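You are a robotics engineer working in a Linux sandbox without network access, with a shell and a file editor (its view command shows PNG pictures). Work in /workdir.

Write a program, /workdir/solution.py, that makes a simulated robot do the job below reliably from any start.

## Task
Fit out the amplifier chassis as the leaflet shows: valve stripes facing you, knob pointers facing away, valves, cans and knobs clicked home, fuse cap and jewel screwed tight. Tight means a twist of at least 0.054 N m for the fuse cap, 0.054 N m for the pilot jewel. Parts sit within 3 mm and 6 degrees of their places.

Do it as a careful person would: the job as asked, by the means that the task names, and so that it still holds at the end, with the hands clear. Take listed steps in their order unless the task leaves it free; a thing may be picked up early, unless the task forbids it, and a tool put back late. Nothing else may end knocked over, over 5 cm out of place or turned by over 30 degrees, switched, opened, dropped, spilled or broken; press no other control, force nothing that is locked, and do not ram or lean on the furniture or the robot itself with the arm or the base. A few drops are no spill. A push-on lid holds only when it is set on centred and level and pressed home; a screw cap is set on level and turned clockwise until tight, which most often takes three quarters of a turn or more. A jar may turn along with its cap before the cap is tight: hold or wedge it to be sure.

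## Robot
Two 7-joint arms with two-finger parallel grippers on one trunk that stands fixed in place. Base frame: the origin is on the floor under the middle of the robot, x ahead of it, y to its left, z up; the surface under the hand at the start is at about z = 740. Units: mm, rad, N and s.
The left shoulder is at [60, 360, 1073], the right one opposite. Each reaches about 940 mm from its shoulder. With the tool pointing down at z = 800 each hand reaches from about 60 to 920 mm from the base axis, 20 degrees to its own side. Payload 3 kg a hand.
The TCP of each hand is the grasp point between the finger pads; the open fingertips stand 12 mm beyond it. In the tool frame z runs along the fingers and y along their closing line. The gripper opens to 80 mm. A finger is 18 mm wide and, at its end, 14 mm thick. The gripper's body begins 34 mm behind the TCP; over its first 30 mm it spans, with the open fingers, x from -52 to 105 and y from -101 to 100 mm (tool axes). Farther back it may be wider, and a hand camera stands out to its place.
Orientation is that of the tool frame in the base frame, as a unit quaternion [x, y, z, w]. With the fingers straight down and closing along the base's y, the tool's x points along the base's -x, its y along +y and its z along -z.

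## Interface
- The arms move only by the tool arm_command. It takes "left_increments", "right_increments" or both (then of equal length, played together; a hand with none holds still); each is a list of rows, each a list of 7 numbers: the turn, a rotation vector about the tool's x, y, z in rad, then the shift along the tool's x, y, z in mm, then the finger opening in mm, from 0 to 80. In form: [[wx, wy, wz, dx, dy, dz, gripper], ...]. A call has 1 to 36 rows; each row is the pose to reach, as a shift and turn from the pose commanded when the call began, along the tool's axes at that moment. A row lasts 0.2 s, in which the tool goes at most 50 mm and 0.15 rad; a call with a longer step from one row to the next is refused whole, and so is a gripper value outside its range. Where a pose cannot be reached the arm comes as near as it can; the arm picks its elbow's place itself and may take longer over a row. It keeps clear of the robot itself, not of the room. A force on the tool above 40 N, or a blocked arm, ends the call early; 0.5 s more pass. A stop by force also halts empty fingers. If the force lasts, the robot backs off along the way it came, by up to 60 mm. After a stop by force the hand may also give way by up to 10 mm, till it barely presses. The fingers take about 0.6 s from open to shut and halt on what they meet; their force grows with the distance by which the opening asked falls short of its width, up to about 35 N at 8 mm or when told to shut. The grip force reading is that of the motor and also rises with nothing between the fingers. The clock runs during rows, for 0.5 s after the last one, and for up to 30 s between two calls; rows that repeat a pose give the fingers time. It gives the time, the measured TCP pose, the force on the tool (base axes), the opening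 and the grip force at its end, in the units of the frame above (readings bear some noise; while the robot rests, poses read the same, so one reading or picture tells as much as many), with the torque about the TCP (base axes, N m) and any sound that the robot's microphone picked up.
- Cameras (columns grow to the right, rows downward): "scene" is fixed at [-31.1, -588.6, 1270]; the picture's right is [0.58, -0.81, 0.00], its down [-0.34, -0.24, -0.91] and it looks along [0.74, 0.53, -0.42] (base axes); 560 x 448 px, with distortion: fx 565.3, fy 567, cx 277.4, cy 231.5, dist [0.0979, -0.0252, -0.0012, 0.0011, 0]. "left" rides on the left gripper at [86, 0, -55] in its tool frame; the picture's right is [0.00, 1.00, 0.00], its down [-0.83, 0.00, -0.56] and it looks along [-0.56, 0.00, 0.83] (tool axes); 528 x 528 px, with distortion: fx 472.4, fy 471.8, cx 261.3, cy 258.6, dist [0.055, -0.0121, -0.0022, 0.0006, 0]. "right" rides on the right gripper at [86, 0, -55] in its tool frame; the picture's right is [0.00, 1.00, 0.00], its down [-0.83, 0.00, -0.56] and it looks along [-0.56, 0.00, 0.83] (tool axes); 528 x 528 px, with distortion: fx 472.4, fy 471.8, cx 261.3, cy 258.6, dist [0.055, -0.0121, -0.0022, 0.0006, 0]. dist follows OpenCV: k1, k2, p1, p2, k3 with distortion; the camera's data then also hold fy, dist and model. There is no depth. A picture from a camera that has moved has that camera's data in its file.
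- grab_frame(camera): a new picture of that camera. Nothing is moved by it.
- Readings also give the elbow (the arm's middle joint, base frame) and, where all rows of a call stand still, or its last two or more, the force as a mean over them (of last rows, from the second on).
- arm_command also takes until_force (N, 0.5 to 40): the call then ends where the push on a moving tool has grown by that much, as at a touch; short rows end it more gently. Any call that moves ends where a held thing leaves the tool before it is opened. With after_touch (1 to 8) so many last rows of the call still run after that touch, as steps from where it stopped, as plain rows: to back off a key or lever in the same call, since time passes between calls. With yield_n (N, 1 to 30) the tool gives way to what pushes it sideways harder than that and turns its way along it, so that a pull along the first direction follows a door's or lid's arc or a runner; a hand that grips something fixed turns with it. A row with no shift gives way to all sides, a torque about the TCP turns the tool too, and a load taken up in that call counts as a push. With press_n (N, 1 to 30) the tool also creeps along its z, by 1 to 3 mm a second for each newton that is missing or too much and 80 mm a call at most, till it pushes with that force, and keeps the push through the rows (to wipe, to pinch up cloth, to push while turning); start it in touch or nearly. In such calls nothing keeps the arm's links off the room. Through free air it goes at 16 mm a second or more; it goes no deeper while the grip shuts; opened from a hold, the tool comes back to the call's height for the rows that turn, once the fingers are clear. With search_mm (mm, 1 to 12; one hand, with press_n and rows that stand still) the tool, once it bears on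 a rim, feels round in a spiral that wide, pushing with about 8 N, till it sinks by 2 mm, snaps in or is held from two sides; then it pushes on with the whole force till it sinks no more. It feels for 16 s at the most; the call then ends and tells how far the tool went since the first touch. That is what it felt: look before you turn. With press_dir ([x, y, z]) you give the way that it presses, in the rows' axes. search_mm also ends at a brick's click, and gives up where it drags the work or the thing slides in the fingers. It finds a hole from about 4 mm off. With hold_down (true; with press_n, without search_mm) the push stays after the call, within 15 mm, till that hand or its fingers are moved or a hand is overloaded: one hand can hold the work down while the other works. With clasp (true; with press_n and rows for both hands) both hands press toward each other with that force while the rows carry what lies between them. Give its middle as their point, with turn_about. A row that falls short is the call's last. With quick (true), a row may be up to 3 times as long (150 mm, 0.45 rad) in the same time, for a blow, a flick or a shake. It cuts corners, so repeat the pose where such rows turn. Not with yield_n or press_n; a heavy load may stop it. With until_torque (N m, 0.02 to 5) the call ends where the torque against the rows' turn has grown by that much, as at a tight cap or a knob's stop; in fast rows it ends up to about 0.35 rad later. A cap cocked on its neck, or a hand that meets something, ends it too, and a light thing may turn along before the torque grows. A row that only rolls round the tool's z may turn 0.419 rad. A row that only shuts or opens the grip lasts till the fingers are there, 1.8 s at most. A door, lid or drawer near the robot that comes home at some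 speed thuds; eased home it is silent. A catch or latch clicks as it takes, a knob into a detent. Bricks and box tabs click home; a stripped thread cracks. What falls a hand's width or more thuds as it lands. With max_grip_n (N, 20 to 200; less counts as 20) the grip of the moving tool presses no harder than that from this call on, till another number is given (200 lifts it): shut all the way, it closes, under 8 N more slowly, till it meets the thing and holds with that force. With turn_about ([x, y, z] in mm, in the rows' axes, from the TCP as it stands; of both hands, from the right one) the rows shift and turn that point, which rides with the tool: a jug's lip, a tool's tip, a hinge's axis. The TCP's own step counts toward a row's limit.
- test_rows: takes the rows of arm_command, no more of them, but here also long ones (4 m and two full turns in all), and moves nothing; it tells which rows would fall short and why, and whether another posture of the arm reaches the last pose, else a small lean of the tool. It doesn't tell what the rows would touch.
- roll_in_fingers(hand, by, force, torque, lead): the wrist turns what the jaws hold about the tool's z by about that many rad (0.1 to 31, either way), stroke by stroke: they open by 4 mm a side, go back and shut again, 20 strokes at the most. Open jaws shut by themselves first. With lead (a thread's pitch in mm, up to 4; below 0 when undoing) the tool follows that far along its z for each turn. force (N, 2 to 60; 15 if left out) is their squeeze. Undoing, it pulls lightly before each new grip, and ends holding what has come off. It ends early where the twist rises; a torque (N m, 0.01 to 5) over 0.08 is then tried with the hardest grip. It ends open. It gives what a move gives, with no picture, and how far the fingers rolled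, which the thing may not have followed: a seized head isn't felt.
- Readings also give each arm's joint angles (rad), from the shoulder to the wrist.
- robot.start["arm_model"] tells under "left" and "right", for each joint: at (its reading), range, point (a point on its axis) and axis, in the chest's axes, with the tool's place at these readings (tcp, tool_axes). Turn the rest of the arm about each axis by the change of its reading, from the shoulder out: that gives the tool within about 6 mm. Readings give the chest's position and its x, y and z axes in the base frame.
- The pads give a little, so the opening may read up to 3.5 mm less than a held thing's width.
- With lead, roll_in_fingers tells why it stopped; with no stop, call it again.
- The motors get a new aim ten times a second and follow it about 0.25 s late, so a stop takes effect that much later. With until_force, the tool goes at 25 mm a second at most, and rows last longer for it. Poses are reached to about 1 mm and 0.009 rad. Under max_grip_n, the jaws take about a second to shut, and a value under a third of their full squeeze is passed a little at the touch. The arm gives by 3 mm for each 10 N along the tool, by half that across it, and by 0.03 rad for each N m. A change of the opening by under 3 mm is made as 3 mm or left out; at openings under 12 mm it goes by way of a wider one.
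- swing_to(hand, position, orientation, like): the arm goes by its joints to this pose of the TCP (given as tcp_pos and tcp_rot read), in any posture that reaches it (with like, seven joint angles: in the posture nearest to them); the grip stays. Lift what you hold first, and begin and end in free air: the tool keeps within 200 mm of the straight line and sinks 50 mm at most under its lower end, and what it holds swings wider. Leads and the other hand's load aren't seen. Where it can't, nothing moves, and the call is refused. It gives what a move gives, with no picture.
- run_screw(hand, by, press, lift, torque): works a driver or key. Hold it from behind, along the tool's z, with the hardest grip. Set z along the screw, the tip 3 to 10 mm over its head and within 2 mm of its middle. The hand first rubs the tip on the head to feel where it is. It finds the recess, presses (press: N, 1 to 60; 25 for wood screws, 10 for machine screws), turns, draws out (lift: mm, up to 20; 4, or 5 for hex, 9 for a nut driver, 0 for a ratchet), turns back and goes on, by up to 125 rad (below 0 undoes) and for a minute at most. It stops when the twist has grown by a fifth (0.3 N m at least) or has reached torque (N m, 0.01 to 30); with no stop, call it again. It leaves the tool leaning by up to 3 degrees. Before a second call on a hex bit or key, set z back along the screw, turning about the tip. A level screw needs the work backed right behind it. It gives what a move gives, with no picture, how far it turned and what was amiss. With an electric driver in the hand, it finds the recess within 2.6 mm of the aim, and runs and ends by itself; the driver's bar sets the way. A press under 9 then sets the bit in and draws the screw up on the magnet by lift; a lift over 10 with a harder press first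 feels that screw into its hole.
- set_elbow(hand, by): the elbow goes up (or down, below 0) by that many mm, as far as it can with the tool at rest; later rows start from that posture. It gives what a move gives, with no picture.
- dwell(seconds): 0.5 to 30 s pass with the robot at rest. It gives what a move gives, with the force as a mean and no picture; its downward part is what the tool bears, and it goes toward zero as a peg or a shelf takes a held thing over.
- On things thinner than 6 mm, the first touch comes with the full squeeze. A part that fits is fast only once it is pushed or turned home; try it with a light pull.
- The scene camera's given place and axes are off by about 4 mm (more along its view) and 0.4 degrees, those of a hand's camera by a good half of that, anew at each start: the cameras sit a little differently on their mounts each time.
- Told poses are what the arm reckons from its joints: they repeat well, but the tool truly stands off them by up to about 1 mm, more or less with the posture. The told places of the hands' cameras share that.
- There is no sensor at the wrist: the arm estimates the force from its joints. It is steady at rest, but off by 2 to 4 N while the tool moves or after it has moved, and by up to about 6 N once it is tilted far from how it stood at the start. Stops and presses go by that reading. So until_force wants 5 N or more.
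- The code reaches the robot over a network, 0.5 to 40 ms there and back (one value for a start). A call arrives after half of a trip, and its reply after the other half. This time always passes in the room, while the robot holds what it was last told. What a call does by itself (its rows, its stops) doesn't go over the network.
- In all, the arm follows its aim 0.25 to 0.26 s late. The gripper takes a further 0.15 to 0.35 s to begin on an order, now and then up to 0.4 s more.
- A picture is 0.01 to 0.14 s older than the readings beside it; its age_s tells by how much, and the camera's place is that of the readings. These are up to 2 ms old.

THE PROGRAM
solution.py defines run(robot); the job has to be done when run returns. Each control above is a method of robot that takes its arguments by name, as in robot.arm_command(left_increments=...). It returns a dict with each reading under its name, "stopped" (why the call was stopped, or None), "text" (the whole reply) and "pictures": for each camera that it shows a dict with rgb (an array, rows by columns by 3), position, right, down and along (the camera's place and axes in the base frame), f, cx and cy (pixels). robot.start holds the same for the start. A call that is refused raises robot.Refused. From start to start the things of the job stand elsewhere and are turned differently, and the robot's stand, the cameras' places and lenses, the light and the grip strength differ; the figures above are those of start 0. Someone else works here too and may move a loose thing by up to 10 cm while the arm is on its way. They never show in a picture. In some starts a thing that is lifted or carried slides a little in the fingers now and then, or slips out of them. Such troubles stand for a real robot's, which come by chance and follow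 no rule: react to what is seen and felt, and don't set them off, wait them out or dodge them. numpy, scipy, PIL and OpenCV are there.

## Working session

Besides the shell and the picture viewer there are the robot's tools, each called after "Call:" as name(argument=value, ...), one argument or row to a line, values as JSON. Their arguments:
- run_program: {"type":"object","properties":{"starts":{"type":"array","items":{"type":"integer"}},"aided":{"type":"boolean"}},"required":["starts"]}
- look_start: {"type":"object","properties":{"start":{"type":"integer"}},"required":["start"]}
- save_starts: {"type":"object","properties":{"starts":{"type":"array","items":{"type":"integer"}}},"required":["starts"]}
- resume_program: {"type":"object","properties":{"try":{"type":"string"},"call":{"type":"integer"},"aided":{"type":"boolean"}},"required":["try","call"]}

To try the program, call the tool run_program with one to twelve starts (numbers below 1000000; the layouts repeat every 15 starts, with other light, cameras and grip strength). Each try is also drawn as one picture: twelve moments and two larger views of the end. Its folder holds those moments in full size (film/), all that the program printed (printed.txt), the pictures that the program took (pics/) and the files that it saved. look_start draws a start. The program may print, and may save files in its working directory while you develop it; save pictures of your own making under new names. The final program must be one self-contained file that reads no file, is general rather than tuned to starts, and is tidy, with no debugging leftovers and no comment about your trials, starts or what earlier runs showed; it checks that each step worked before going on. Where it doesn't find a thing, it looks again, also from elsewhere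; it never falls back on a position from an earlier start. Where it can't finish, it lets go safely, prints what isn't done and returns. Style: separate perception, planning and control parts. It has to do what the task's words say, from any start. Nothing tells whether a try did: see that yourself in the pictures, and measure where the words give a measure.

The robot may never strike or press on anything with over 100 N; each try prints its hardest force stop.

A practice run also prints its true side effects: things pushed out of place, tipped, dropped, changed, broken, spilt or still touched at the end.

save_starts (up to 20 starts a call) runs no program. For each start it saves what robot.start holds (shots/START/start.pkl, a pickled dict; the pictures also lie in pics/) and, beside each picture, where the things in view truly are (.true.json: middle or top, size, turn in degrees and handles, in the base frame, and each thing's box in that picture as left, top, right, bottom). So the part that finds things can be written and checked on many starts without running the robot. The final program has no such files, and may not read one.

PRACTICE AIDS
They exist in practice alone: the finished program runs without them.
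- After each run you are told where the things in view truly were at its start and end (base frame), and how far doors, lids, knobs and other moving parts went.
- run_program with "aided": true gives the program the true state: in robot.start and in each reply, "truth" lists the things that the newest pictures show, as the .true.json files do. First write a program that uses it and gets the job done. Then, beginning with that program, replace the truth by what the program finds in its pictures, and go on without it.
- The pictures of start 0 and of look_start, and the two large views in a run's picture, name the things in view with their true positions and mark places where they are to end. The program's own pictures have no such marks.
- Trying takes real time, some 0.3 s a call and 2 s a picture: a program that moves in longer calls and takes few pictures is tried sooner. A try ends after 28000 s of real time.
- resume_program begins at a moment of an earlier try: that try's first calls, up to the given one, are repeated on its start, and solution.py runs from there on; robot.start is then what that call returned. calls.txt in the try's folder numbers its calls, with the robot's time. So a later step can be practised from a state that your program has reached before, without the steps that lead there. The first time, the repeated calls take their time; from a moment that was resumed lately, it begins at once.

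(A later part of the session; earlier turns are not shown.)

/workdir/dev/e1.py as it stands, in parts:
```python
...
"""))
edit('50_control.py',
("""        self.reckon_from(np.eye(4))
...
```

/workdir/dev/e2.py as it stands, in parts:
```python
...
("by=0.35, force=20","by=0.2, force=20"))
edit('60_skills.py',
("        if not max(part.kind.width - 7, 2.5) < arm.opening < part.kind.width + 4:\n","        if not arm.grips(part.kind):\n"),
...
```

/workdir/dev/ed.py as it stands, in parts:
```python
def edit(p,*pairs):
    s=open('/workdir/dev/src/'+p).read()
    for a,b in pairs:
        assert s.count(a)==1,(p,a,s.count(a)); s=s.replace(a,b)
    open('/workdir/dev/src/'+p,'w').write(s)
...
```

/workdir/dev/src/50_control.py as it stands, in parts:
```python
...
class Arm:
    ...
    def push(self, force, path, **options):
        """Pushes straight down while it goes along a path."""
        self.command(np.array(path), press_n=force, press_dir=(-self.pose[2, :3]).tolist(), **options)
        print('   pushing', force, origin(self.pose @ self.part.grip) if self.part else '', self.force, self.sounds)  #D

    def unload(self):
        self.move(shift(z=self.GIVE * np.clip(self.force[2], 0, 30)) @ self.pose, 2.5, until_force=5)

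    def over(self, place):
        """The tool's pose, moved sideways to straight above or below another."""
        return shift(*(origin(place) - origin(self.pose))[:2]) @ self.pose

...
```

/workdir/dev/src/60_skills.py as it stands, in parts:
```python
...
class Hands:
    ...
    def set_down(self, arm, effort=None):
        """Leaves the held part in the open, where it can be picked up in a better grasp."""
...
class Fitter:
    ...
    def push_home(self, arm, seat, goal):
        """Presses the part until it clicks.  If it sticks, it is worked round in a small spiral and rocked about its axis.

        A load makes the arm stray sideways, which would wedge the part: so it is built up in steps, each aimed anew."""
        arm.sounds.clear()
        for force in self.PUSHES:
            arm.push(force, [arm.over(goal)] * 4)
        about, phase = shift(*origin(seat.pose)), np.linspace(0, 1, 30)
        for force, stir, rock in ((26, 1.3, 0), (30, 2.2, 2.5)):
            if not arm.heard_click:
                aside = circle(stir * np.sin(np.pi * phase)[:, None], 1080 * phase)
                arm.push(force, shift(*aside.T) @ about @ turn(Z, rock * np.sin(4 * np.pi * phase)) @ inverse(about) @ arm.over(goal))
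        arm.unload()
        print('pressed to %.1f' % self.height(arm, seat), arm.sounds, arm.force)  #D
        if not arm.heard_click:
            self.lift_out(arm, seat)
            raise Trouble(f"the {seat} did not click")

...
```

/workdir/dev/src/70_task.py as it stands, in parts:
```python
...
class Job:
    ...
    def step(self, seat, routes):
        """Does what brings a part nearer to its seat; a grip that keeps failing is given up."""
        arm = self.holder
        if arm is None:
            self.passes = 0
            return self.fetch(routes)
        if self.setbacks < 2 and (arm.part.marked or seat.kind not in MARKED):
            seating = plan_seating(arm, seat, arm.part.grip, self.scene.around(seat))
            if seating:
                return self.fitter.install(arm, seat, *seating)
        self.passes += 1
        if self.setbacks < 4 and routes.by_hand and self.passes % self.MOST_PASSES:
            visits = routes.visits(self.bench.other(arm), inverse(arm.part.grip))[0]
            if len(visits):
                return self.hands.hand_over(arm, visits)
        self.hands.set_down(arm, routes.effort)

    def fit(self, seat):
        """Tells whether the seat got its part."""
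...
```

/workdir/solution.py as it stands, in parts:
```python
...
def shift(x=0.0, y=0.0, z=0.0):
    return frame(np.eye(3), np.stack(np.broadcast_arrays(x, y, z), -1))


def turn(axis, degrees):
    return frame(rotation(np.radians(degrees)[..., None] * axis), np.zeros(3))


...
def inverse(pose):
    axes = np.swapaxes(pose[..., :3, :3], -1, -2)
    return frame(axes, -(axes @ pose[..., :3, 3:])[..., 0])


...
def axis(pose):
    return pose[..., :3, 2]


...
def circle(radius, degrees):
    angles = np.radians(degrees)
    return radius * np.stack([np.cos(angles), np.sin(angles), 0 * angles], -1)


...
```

Call:
run_program(
  starts=[128,131,146,157,143,152],
)

```text
start 128: the program ran to its end; ended at 277 s after 187 calls; force stops 0; side effects: none; picture: runs/024_start128/film.png
truly, at the start (base frame, mm): amplifier chassis middle [648.0, 75.0, 811.0], turned -90.0 degrees; mains fuse middle [681.0, -170.0, 768.0], turned -90.0 degrees; power valve middle [587.0, 444.0, 768.0], turned -6.0 degrees; power valve middle [493.0, 291.0, 768.0], turned 83.0 degrees; power valve middle [660.0, 418.0, 768.0], turned -14.0 degrees; power valve middle [755.0, 363.0, 768.0], turned -86.0 degrees; preamp valve middle [541.0, 494.0, 756.0], turned 61.0 degrees; preamp valve middle [692.0, 330.0, 793.0], turned -78.0 degrees; rectifier valve middle [497.0, 143.0, 768.0], turned -92.0 degrees; screening can middle [823.0, -196.0, 772.0], turned -156.0 degrees; screening can middle [650.0, -312.0, 772.0], turned 138.0 degrees; pointer knob middle [467.0, -163.0, 751.0], turned -91.0 degrees; pointer knob middle [512.0, -286.0, 761.0], turned -40.0 degrees; pointer knob middle [618.0, -232.0, 761.0], turned -122.0 degrees; pointer knob middle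 [706.0, -325.0, 751.0], turned -97.0 degrees; fuse cap middle [551.0, -183.0, 764.0], turned -134.0 degrees
truly, at the end (base frame, mm): amplifier chassis middle [648.0, 75.0, 811.0], turned -90.0 degrees; mains fuse middle [681.0, -170.0, 768.0], turned -90.0 degrees; power valve middle [587.0, 444.0, 768.0], turned -6.0 degrees; power valve middle [493.0, 291.0, 768.0], turned 83.0 degrees; power valve middle [660.0, 418.0, 768.0], turned -14.0 degrees; power valve middle [755.0, 363.0, 768.0], turned -86.0 degrees; preamp valve middle [541.0, 494.0, 756.0], turned 61.0 degrees; preamp valve middle [640.0, 216.0, 844.0], turned -90.0 degrees; rectifier valve middle [497.0, 143.0, 768.0], turned -92.0 degrees; screening can middle [823.0, -196.0, 772.0], turned -156.0 degrees; screening can middle [650.0, -312.0, 772.0], turned 138.0 degrees; pointer knob middle [467.0, -163.0, 751.0], turned -91.0 degrees; pointer knob middle [512.0, -286.0, 761.0], turned -40.0 degrees; pointer knob middle [618.0, -232.0, 761.0], turned -122.0 degrees; pointer knob middle [706.0, -325.0, 751.0], turned -97.0 degrees; fuse cap middle [551.0, -183.0, 764.0], turned -134.0 degrees
AB left (0, 0) OK touch 7.3 calls 6 s61 p-1 r47
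AB left (0, 0) OK touch 11.6 calls 6 s61 p-2 r47
AB left (1, 0) OK touch 11.1 calls 7 s61 p-3 r47
AB left (0, 1) OK touch 10.6 calls 6 s61 p-4 r47
AB left (-1, 0) OK touch 7.6 calls 6 s61 p-5 r48
AB left (0, -1) OK touch 11.5 calls 6 s60 p-5 r48
AB left (1, -1) OK touch 7.4 calls 6 s61 p-6 r48
AB left (1, 1) OK touch 10.5 calls 7 s61 p-6 r49
AB left (0, 0) OK touch 11.0 calls 6 s60 p-7 r49

start 131: the program ran to its end; ended at 326 s after 213 calls; force stops 0; side effects: none; picture: runs/024_start131/film.png
truly, at the start (base frame, mm): amplifier chassis middle [648.0, 75.0, 811.0], turned -90.0 degrees; mains fuse middle [681.0, -170.0, 768.0], turned -90.0 degrees; power valve middle [479.0, 78.0, 768.0], turned 117.0 degrees; power valve middle [493.0, 384.0, 768.0], turned -172.0 degrees; power valve middle [731.0, 478.0, 756.0], turned 81.0 degrees; power valve middle [795.0, 360.0, 768.0], turned -177.0 degrees; preamp valve middle [509.0, 149.0, 768.0], turned 114.0 degrees; preamp valve middle [695.0, 364.0, 768.0], turned -114.0 degrees; rectifier valve middle [520.0, 243.0, 768.0], turned -7.0 degrees; screening can middle [758.0, -164.0, 772.0], turned -160.0 degrees; screening can middle [582.0, -303.0, 772.0], turned -141.0 degrees; pointer knob middle [799.0, -320.0, 751.0], turned 4.0 degrees; pointer knob middle [483.0, 13.0, 761.0], turned 99.0 degrees; pointer knob middle [501.0, -144.0, 761.0], turned 76.0 degrees; pointer knob middle [457.0, -279.0, 751.0], turned -10.0 degrees; fuse cap middle [806.0, -232.0, 764.0], turned -58.0 degrees
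truly, at the end (base frame, mm): amplifier chassis middle [648.0, 75.0, 811.0], turned -90.0 degrees; power valve middle [479.0, 78.0, 768.0], turned 117.0 degrees; power valve middle [493.0, 384.0, 768.0], turned -172.0 degrees; power valve middle [731.0, 478.0, 756.0], turned 81.0 degrees; power valve middle [795.0, 360.0, 768.0], turned -177.0 degrees; preamp valve middle [640.0, 215.0, 844.0], turned -90.0 degrees; preamp valve middle [695.0, 364.0, 768.0], turned -114.0 degrees; rectifier valve middle [520.0, 243.0, 768.0], turned -7.0 degrees; screening can middle [758.0, -164.0, 772.0], turned -160.0 degrees; screening can middle [582.0, -303.0, 772.0], turned 97.0 degrees; pointer knob middle [799.0, -320.0, 751.0], turned 4.0 degrees; pointer knob middle [483.0, 13.0, 761.0], turned 99.0 degrees; pointer knob middle [501.0, -144.0, 761.0], turned 76.0 degrees; pointer knob middle [457.0, -279.0, 751.0], turned -10.0 degrees; fuse cap middle [806.0, -232.0, 764.0], turned -58.0 degrees; pilot jewel middle [632.0, -260.0, 762.0], turned -119.0 degrees
AB left (0, 0) OK touch 9.8 calls 6 s60 p-1 r-26
AB left (0, 0) OK touch 11.6 calls 6 s60 p-3 r-26
AB left (1, 0) OK touch 9.8 calls 6 s61 p-4 r-26
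AB left (0, 1) OK touch 10.8 calls 6 s61 p-6 r-26
AB left (-1, 0) OK touch 11.1 calls 6 s61 p-8 r-25
AB left (0, -1) OK touch 11.2 calls 7 s60 p-8 r-25
AB left (1, -1) OK touch 11.5 calls 8 s60 p-8 r-25
AB left (1, 1) OK touch 10.3 calls 6 s59 p-8 r-26
AB left (0, 0) OK touch 11.1 calls 6 s58 p-7 r-26

start 146: the program ran to its end; ended at 331 s after 213 calls; force stops 0; side effects: none; picture: runs/024_start146/film.png
truly, at the start (base frame, mm): amplifier chassis middle [648.0, 75.0, 811.0], turned -90.0 degrees; mains fuse middle [681.0, -170.0, 768.0], turned -90.0 degrees; power valve middle [479.0, 78.0, 768.0], turned 117.0 degrees; power valve middle [731.0, 477.0, 756.0], turned 81.0 degrees; power valve middle [795.0, 360.0, 768.0], turned -177.0 degrees; preamp valve middle [509.0, 148.0, 768.0], turned 114.0 degrees; preamp valve middle [696.0, 364.0, 768.0], turned -114.0 degrees; rectifier valve middle [520.0, 243.0, 768.0], turned -7.0 degrees; screening can middle [758.0, -164.0, 772.0], turned -160.0 degrees; screening can middle [582.0, -303.0, 772.0], turned -141.0 degrees; pointer knob middle [799.0, -320.0, 751.0], turned 4.0 degrees; pointer knob middle [483.0, 13.0, 761.0], turned 99.0 degrees; pointer knob middle [501.0, -144.0, 761.0], turned 76.0 degrees; pointer knob middle [457.0, -279.0, 751.0], turned -10.0 degrees; fuse cap middle [806.0, -232.0, 764.0], turned -58.0 degrees; pilot jewel middle [632.0, -260.0, 762.0], turned -120.0 degrees
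truly, at the end (base frame, mm): amplifier chassis middle [648.0, 75.0, 811.0], turned -90.0 degrees; mains fuse middle [681.0, -170.0, 768.0], turned -90.0 degrees; power valve middle [479.0, 78.0, 768.0], turned 117.0 degrees; power valve middle [493.0, 384.0, 768.0], turned -172.0 degrees; power valve middle [731.0, 477.0, 756.0], turned 81.0 degrees; power valve middle [795.0, 360.0, 768.0], turned -177.0 degrees; preamp valve middle [641.0, 214.0, 844.0], turned -90.0 degrees; preamp valve middle [695.0, 364.0, 768.0], turned -114.0 degrees; rectifier valve middle [520.0, 243.0, 768.0], turned -7.0 degrees; screening can middle [758.0, -164.0, 772.0], turned -160.0 degrees; screening can middle [582.0, -303.0, 772.0], turned 127.0 degrees; pointer knob middle [799.0, -320.0, 751.0], turned 4.0 degrees; pointer knob middle [483.0, 13.0, 761.0], turned 99.0 degrees; pointer knob middle [501.0, -144.0, 761.0], turned 76.0 degrees; pointer knob middle [457.0, -279.0, 751.0], turned -10.0 degrees; fuse cap middle [806.0, -232.0, 764.0], turned -58.0 degrees
truly, parts that move: mailer left front ear turns from 90 (shut) to 0 (open) degrees: -0 at the start, -0 to -0 on the way, -0 at the end
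AB left (0, 0) OK touch 11.2 calls 6 s61 p-2 r-18
AB left (0, 0) OK touch 8.0 calls 6 s61 p-3 r-19
AB left (1, 0) OK touch 7.6 calls 7 s61 p-3 r-20
AB left (0, 1) OK touch 11.8 calls 6 s60 p-2 r-21
AB left (-1, 0) OK touch 10.3 calls 6 s61 p-3 r-22
AB left (0, -1) OK touch 11.1 calls 6 s61 p-6 r-22
AB left (1, -1) OK touch 11.9 calls 6 s61 p-6 r-22
AB left (1, 1) OK touch 10.6 calls 6 s60 p-4 r-22
AB left (0, 0) OK touch 11.4 calls 6 s60 p-4 r-23

start 157: the program ran to its end; ended at 256 s after 175 calls; force stops 0; side effects: va preamp0 is still touched; picture: runs/024_start157/film.png
truly, at the start (base frame, mm): amplifier chassis middle [598.0, 75.0, 811.0], turned -90.0 degrees; mains fuse middle [631.0, -170.0, 768.0], turned -90.0 degrees; power valve middle [464.0, 117.0, 768.0], turned -33.0 degrees; power valve middle [449.0, 260.0, 768.0], turned -57.0 degrees; power valve middle [706.0, 401.0, 768.0], turned 137.0 degrees; power valve middle [751.0, 329.0, 768.0], turned 153.0 degrees; preamp valve middle [599.0, 521.0, 756.0], turned -114.0 degrees; preamp valve middle [677.0, 301.0, 768.0], turned 73.0 degrees; rectifier valve middle [532.0, 350.0, 768.0], turned 173.0 degrees; screening can middle [794.0, -200.0, 772.0], turned 35.0 degrees; screening can middle [555.0, -183.0, 772.0], turned -39.0 degrees; pointer knob middle [620.0, -257.0, 761.0], turned -88.0 degrees; pointer knob middle [733.0, -318.0, 754.0], turned -133.0 degrees; pointer knob middle [451.0, -155.0, 761.0], turned 23.0 degrees; pointer knob middle [675.0, -225.0, 761.0], turned -65.0 degrees; fuse cap middle [548.0, -288.0, 764.0], turned 11.0 degrees
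truly, at the end (base frame, mm): amplifier chassis middle [598.0, 75.0, 811.0], turned -90.0 degrees; power valve middle [464.0, 117.0, 768.0], turned -33.0 degrees; power valve middle [449.0, 260.0, 768.0], turned -57.0 degrees; power valve middle [706.0, 401.0, 768.0], turned 137.0 degrees; power valve middle [751.0, 329.0, 768.0], turned 153.0 degrees; preamp valve middle [588.0, 213.0, 870.0], turned -90.0 degrees; preamp valve middle [677.0, 301.0, 768.0], turned 73.0 degrees; rectifier valve middle [532.0, 350.0, 768.0], turned 173.0 degrees; screening can middle [794.0, -200.0, 772.0], turned 35.0 degrees; screening can middle [555.0, -183.0, 772.0], turned -39.0 degrees; pointer knob middle [620.0, -257.0, 761.0], turned -88.0 degrees; pointer knob middle [733.0, -318.0, 754.0], turned -133.0 degrees; pointer knob middle [451.0, -155.0, 761.0], turned 23.0 degrees; pointer knob middle [675.0, -225.0, 761.0], turned -65.0 degrees; fuse cap middle [548.0, -288.0, 764.0], turned 11.0 degrees; pilot jewel middle [443.0, -283.0, 762.0], turned 51.0 degrees
AB right (0, 0) OK touch 10.7 calls 6 s62 p-1 r0
AB right (0, 0) OK touch 7.3 calls 6 s61 p-3 r-0
AB right (1, 0) OK touch 6.4 calls 6 s62 p-4 r-0
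AB right (0, 1) OK touch 11.4 calls 6 s61 p-5 r-1
AB right (-1, 0) OK touch 11.4 calls 6 s61 p-6 r-1
AB right (0, -1) OK touch 10.9 calls 6 s61 p-8 r-1
AB right (1, -1) OK touch 9.0 calls 6 s62 p-9 r-2
END the right hand does not get the preamp valve over its seat
un
    if not job.fit(seat):
           ~~~~~~~^^^^^^
  File "solution.py", line 2709, in fit
    self.step(seat, routes)
    ~~~~~~~~~^^^^^^^^^^^^^^
  File "solution.py", line 2691, in step
    return self.fitter.install(arm, seat, *seating)
           ~~~~~~~~~~~~~~~~~~~^^^^^^^^^^^^^^^^^^^^^
  File "solution.py", line 2604, in install
    self.push_home(arm, seat, goal)
    ~~~~~~~~~~~~~~^^^^^^^^^^^^^^^^^
  File "solution.py", line 2826, in ab_push
    _b.print('END',t); print('END',t); raise SystemError('end')
                                       ^^^^^^^^^^^^^^^^^^^^^^^^
SystemError: end

start 143: the program ran to its end; ended at 281 s after 191 calls; force stops 0; side effects: none; picture: runs/024_start143/film.png
truly, at the start (base frame, mm): amplifier chassis middle [648.0, 75.0, 811.0], turned -90.0 degrees; mains fuse middle [681.0, -170.0, 768.0], turned -90.0 degrees; power valve middle [587.0, 444.0, 768.0], turned -6.0 degrees; power valve middle [493.0, 291.0, 768.0], turned 83.0 degrees; power valve middle [660.0, 418.0, 768.0], turned -14.0 degrees; power valve middle [755.0, 363.0, 768.0], turned -86.0 degrees; preamp valve middle [541.0, 494.0, 756.0], turned 61.0 degrees; preamp valve middle [692.0, 330.0, 793.0], turned -78.0 degrees; rectifier valve middle [497.0, 143.0, 768.0], turned -92.0 degrees; screening can middle [823.0, -196.0, 772.0], turned -156.0 degrees; screening can middle [650.0, -312.0, 772.0], turned 138.0 degrees; pointer knob middle [467.0, -163.0,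 751.0], turned -91.0 degrees; pointer knob middle [512.0, -286.0, 761.0], turned -40.0 degrees; pointer knob middle [618.0, -232.0, 761.0], turned -122.0 degrees; pointer knob middle [706.0, -325.0, 751.0], turned -97.0 degrees; fuse cap middle [551.0, -183.0, 764.0], turned -134.0 degrees
truly, at the end (base frame, mm): amplifier chassis middle [648.0, 75.0, 811.0], turned -90.0 degrees; mains fuse middle [681.0, -170.0, 768.0], turned -90.0 degrees; power valve middle [586.0, 444.0, 768.0], turned -6.0 degrees; power valve middle [493.0, 291.0, 768.0], turned 83.0 degrees; power valve middle [660.0, 418.0, 768.0], turned -14.0 degrees; power valve middle [755.0, 363.0, 768.0], turned -86.0 degrees; preamp valve middle [542.0, 494.0, 755.0], turned 61.0 degrees; preamp valve middle [640.0, 215.0, 844.0], turned -90.0 degrees; rectifier valve middle [497.0, 143.0, 768.0], turned -92.0 degrees; screening can middle [823.0, -196.0, 772.0], turned -156.0 degrees; screening can middle [651.0, -313.0, 772.0], turned 138.0 degrees; pointer knob middle [467.0, -163.0, 751.0], turned -91.0 degrees; pointer knob middle [512.0, -286.0, 761.0], turned -40.0 degrees; pointer knob middle [618.0, -232.0, 761.0], turned -122.0 degrees; pointer knob middle [706.0, -325.0, 751.0], turned -97.0 degrees; fuse cap middle [551.0, -183.0, 764.0], turned -134.0 degrees
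AB left (0, 0) OK touch 7.4 calls 6 s62 p-1 r46
AB left (0, 0) OK touch 10.1 calls 6 s62 p-1 r46
AB left (1, 0) OK touch 7.6 calls 6 s61 p-4 r46
AB left (0, 1) OK touch 11.6 calls 7 s61 p-5 r46
AB left (-1, 0) OK touch 6.9 calls 6 s61 p-7 r46
AB left (0, -1) OK touch 7.5 calls 6 s61 p-8 r46
AB left (1, -1) OK touch 9.5 calls 6 s61 p-9 r46
AB left (1, 1) OK touch 7.4 calls 7 s61 p-11 r46
AB left (0, 0) OK touch 10.2 calls 6 s61 p-12 r47

start 152: the program ran to its end; ended at 309 s after 211 calls; force stops 0; side effects: none; picture: runs/024_start152/film.png
truly, at the start (base frame, mm): amplifier chassis middle [598.0, 75.0, 811.0], turned -90.0 degrees; mains fuse middle [631.0, -170.0, 768.0], turned -90.0 degrees; power valve middle [464.0, 99.0, 768.0], turned -32.0 degrees; power valve middle [603.0, 395.0, 768.0], turned 163.0 degrees; power valve middle [709.0, 363.0, 768.0], turned -81.0 degrees; power valve middle [707.0, 292.0, 768.0], turned -112.0 degrees; preamp valve middle [438.0, 301.0, 768.0], turned -11.0 degrees; preamp valve middle [783.0, 335.0, 768.0], turned -6.0 degrees; rectifier valve middle [458.0, 415.0, 768.0], turned 19.0 degrees; screening can middle [749.0, -179.0, 772.0], turned 38.0 degrees; screening can middle [583.0, -321.0, 768.0], turned -64.0 degrees; pointer knob middle [409.0, -46.0, 751.0], turned -95.0 degrees; pointer knob middle [510.0, -207.0, 761.0], turned -146.0 degrees; pointer knob middle [550.0, -264.0, 761.0], turned -169.0 degrees; pointer knob middle [491.0, -272.0, 761.0], turned -159.0 degrees; fuse cap middle [652.0, -316.0, 752.0], turned 179.0 degrees
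truly, at the end (base frame, mm): amplifier chassis middle [598.0, 75.0, 811.0], turned -90.0 degrees; power valve middle [464.0, 99.0, 768.0], turned -32.0 degrees; power valve middle [603.0, 395.0, 768.0], turned 163.0 degrees; power valve middle [709.0, 363.0, 768.0], turned -81.0 degrees; preamp valve middle [438.0, 301.0, 768.0], turned -11.0 degrees; preamp valve middle [591.0, 215.0, 844.0], turned -90.0 degrees; rectifier valve middle [458.0, 415.0, 768.0], turned 19.0 degrees; screening can middle [749.0, -179.0, 772.0], turned 38.0 degrees; screening can middle [583.0, -321.0, 768.0], turned -64.0 degrees; pointer knob middle [409.0, -46.0, 751.0], turned -95.0 degrees; pointer knob middle [510.0, -207.0, 761.0], turned -146.0 degrees; pointer knob middle [550.0, -264.0, 761.0], turned -169.0 degrees; pointer knob middle [491.0, -272.0, 761.0], turned -159.0 degrees; fuse cap middle [652.0, -316.0, 752.0], turned 179.0 degrees; pilot jewel middle [790.0, -258.0, 762.0], turned 69.0 degrees; mailer left front ear middle [466.0, -550.0, 741.0], turned to -0.0 degrees (shut 90.0, open 0.0)
truly, parts that move: mailer left front ear turns from 90 (shut) to 0 (open) degrees: -0 at the start, -0 to -0 on the way, -0 at the end
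AB right (0, 0) OK touch 7.0 calls 6 s62 p-1 r-9
AB right (0, 0) OK touch 7.3 calls 6 s62 p-2 r-9
AB right (1, 0) OK touch 7.0 calls 6 s62 p-4 r-9
AB right (0, 1) OK touch 7.3 calls 6 s61 p-5 r-10
AB right (-1, 0) OK touch 6.5 calls 6 s61 p-7 r-11
AB right (0, -1) OK touch 6.0 calls 6 s62 p-8 r-11
AB right (1, -1) OK touch 6.9 calls 6 s61 p-8 r-12
AB right (1, 1) OK touch 7.9 calls 6 s61 p-7 r-13
AB right (0, 0) OK touch 7.9 calls 6 s61 p-8 r-14
```

```bash
cd /workdir/runs; ls -d 01[5-9]_* 02[01]_* | wc -l; grep -h "left the" 01[5-9]_*/log.txt 020_*/log.txt 021_*/printed.txt 2>/dev/null | grep -v ">>" | sed 's/^\[[0-9 ]*\] //' | sed 's/ at ([^)]*)//' | sort | uniq -c; for d in 01[5-9]_* 020_*; do [ -f $d/log.txt ] && grep -B4 "left the \(left\|right\) hand" $d/log.txt | grep "mine" | sed "s/^/$d /" | cut -c1-110; done | tail -30
```

```text
61
      2 fuse cap: the fuse cap left the right hand
      2 pointer knob: the pointer knob left the left hand
      3 pointer knob: the pointer knob left the right hand
      2 power valve: the power valve left the left hand
      2 power valve: the power valve left the right hand
      1 preamp valve: the preamp valve left the right hand
      1 trouble the fuse cap left the right hand
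015_start13 [86 190]    mine pilot [-132.4 -155.3  -43. ] ax [-0.0, 0.0, 1.0] mk ?-0
017_start128 [1145 2018]    mine pointer [ -39.4 -299.    27. ] ax [0.86, 0.5, -0.03] mk ?-153 | err [-4.5 -2.
017_start129 [905 1712]    mine pointer [  99.5 -319.4   28. ] ax [-0.85, 0.52, -0.02] mk 59 | err [-0.5  0.5 
```

```bash
cd /workdir/dev; cat > /tmp/e5.py <<'EOF'
from ed import edit
edit('60_skills.py',
('''                aside = circle(stir * np.sin(np.pi * phase)[:, None], 1080 * phase)
                arm.push(force, shift(*aside.T) @ about @ turn(Z, rock * np.sin(4 * np.pi * phase)) @ inverse(about) @ arm.over(goal))
''','''                spiral = shift(*circle(stir * np.sin(np.pi * phase)[:, None], 1080 * phase).T)
                rocking = about @ turn(Z, rock * np.sin(4 * np.pi * phase)) @ inverse(about)
                arm.push(force, spiral @ rocking @ arm.over(goal))
'''),
('''        """Presses the part until it clicks.  If it sticks, it is worked round in a small spiral and rocked about its axis.

        A load makes the arm stray sideways, which would wedge the part: so it is built up in steps, each aimed anew."""''',
'''        """Presses the part until it clicks.  If it sticks, it is worked round in a small spiral and rocked about its axis.

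        A load makes the arm stray sideways, which would wedge the part: so the push is built up in steps, each aimed anew."""'''))
edit('50_control.py',('''    def unload(self):
''','''    def unload(self):
        """Rises until the tool barely pushes."""
'''))
edit('70_task.py',('''        self.hands.set_down(arm, routes.effort)

    def fit''','''        self.hands.set_down(arm, routes.effort)

    def fit'''))
EOF
PYTHONPATH=. python3 /tmp/e5.py; python3 build.py; timeout 540 bash runmock.sh 5 0.04 1 7; python3 build.py final; python3 names.py; awk '{ if (length($0)>m) m=length($0) } END {print m, NR}' ../solution.py; grep -n "#D\|print(\|ALL\b\|LOG\b\|open(" ../solution.py
```

```text
2811 lines
1 5 seated 16/16 sim 1501 cpu 87 calls 858 pics 179 elbows 19 MB 162 {'SLIP OUT': 1, 'drop': 1, 'collision': 1}
7 5 seated 16/16 sim 1875 cpu 119 calls 1041 pics 215 elbows 32 MB 164 {'slide': 3}
2717 lines
unused local half in fingers
unused local steps in fingers
unused local spots in response
unused local pins in find_chassis
unused local mount in misfit
unused local placed in misfit
unused local flank in measure
unused local middle in measure
unused local points in measure_mat_tone
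unused local wanted in find_parts
unused local spare in find_parts
unused local depth in update
unused local covered in update
unused local point in plan_looks
unused local elbow in link_solids
unused local tried in __init__
unused local free in free_drags
135 2717
1288:        self.footprints = [Footprint(depth_inside(~core) <= radius, top) for core, radius, top in cores if core.any()]
2596:            print(f"The {seat} could not be seen to sit right.")
2598:            print(f"The {seat} could not be felt to be tight.")
2685:                print(f"{seat}: {trouble}")
2701:                print(trouble)
2709:        print(f"Nothing was fitted: {trouble}.")
2717:    print("Not done: " + ", ".join(missing) if missing else "All parts are fitted.")
```

```bash
cd /workdir/dev; grep -B8 -A3 "collision" ../tmp/mock_1_5.txt | cut -c1-200; rm -rf ../tmp/src_025; cp -r src ../tmp/src_025
```

```text
[257 436] SEATED rectifier valve at (-10, -56) agree 0.50 off [ 0.1  0.1 -0.1] tilt 0.0 yaw -0.0
[257 436] ===== preamp valve at (-10, 140)
[263 459] PICK ('left', 's18 p90 r-180', np.float64(45.64), 'cost 2.6 effort 1.1')
[266 468] track agree 0.50 colour 0.30 moved [ 0.4 -0.1 -0.4]
[268 471] descent short 0.0
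[269 472] take left preamp valve opening 30.64
[269 474]    !! SLIP OUT preamp valve [207.  329.9  -8.4]
[269 474]    !! drop preamp valve -9.692840232119543
[270 475]    !! collision left -4.2 [214.4 339.9 -34.1] [(-53, array([206.3, 316.1, -37.2]))]
[271 475] preamp valve at (-10, 140): the preamp valve left the left hand
[274 483] elbow right rise 12 off [-0.2, -0.01, 0.19, -0.0, 0.06, 0.02, -0.06] moved [0.0, 0.0]
[283 491] elbow right rise 9 off [0.09, -0.0, -0.07, -0.0, -0.04, 0.0, 0.04] moved [0.0, 0.0]
```

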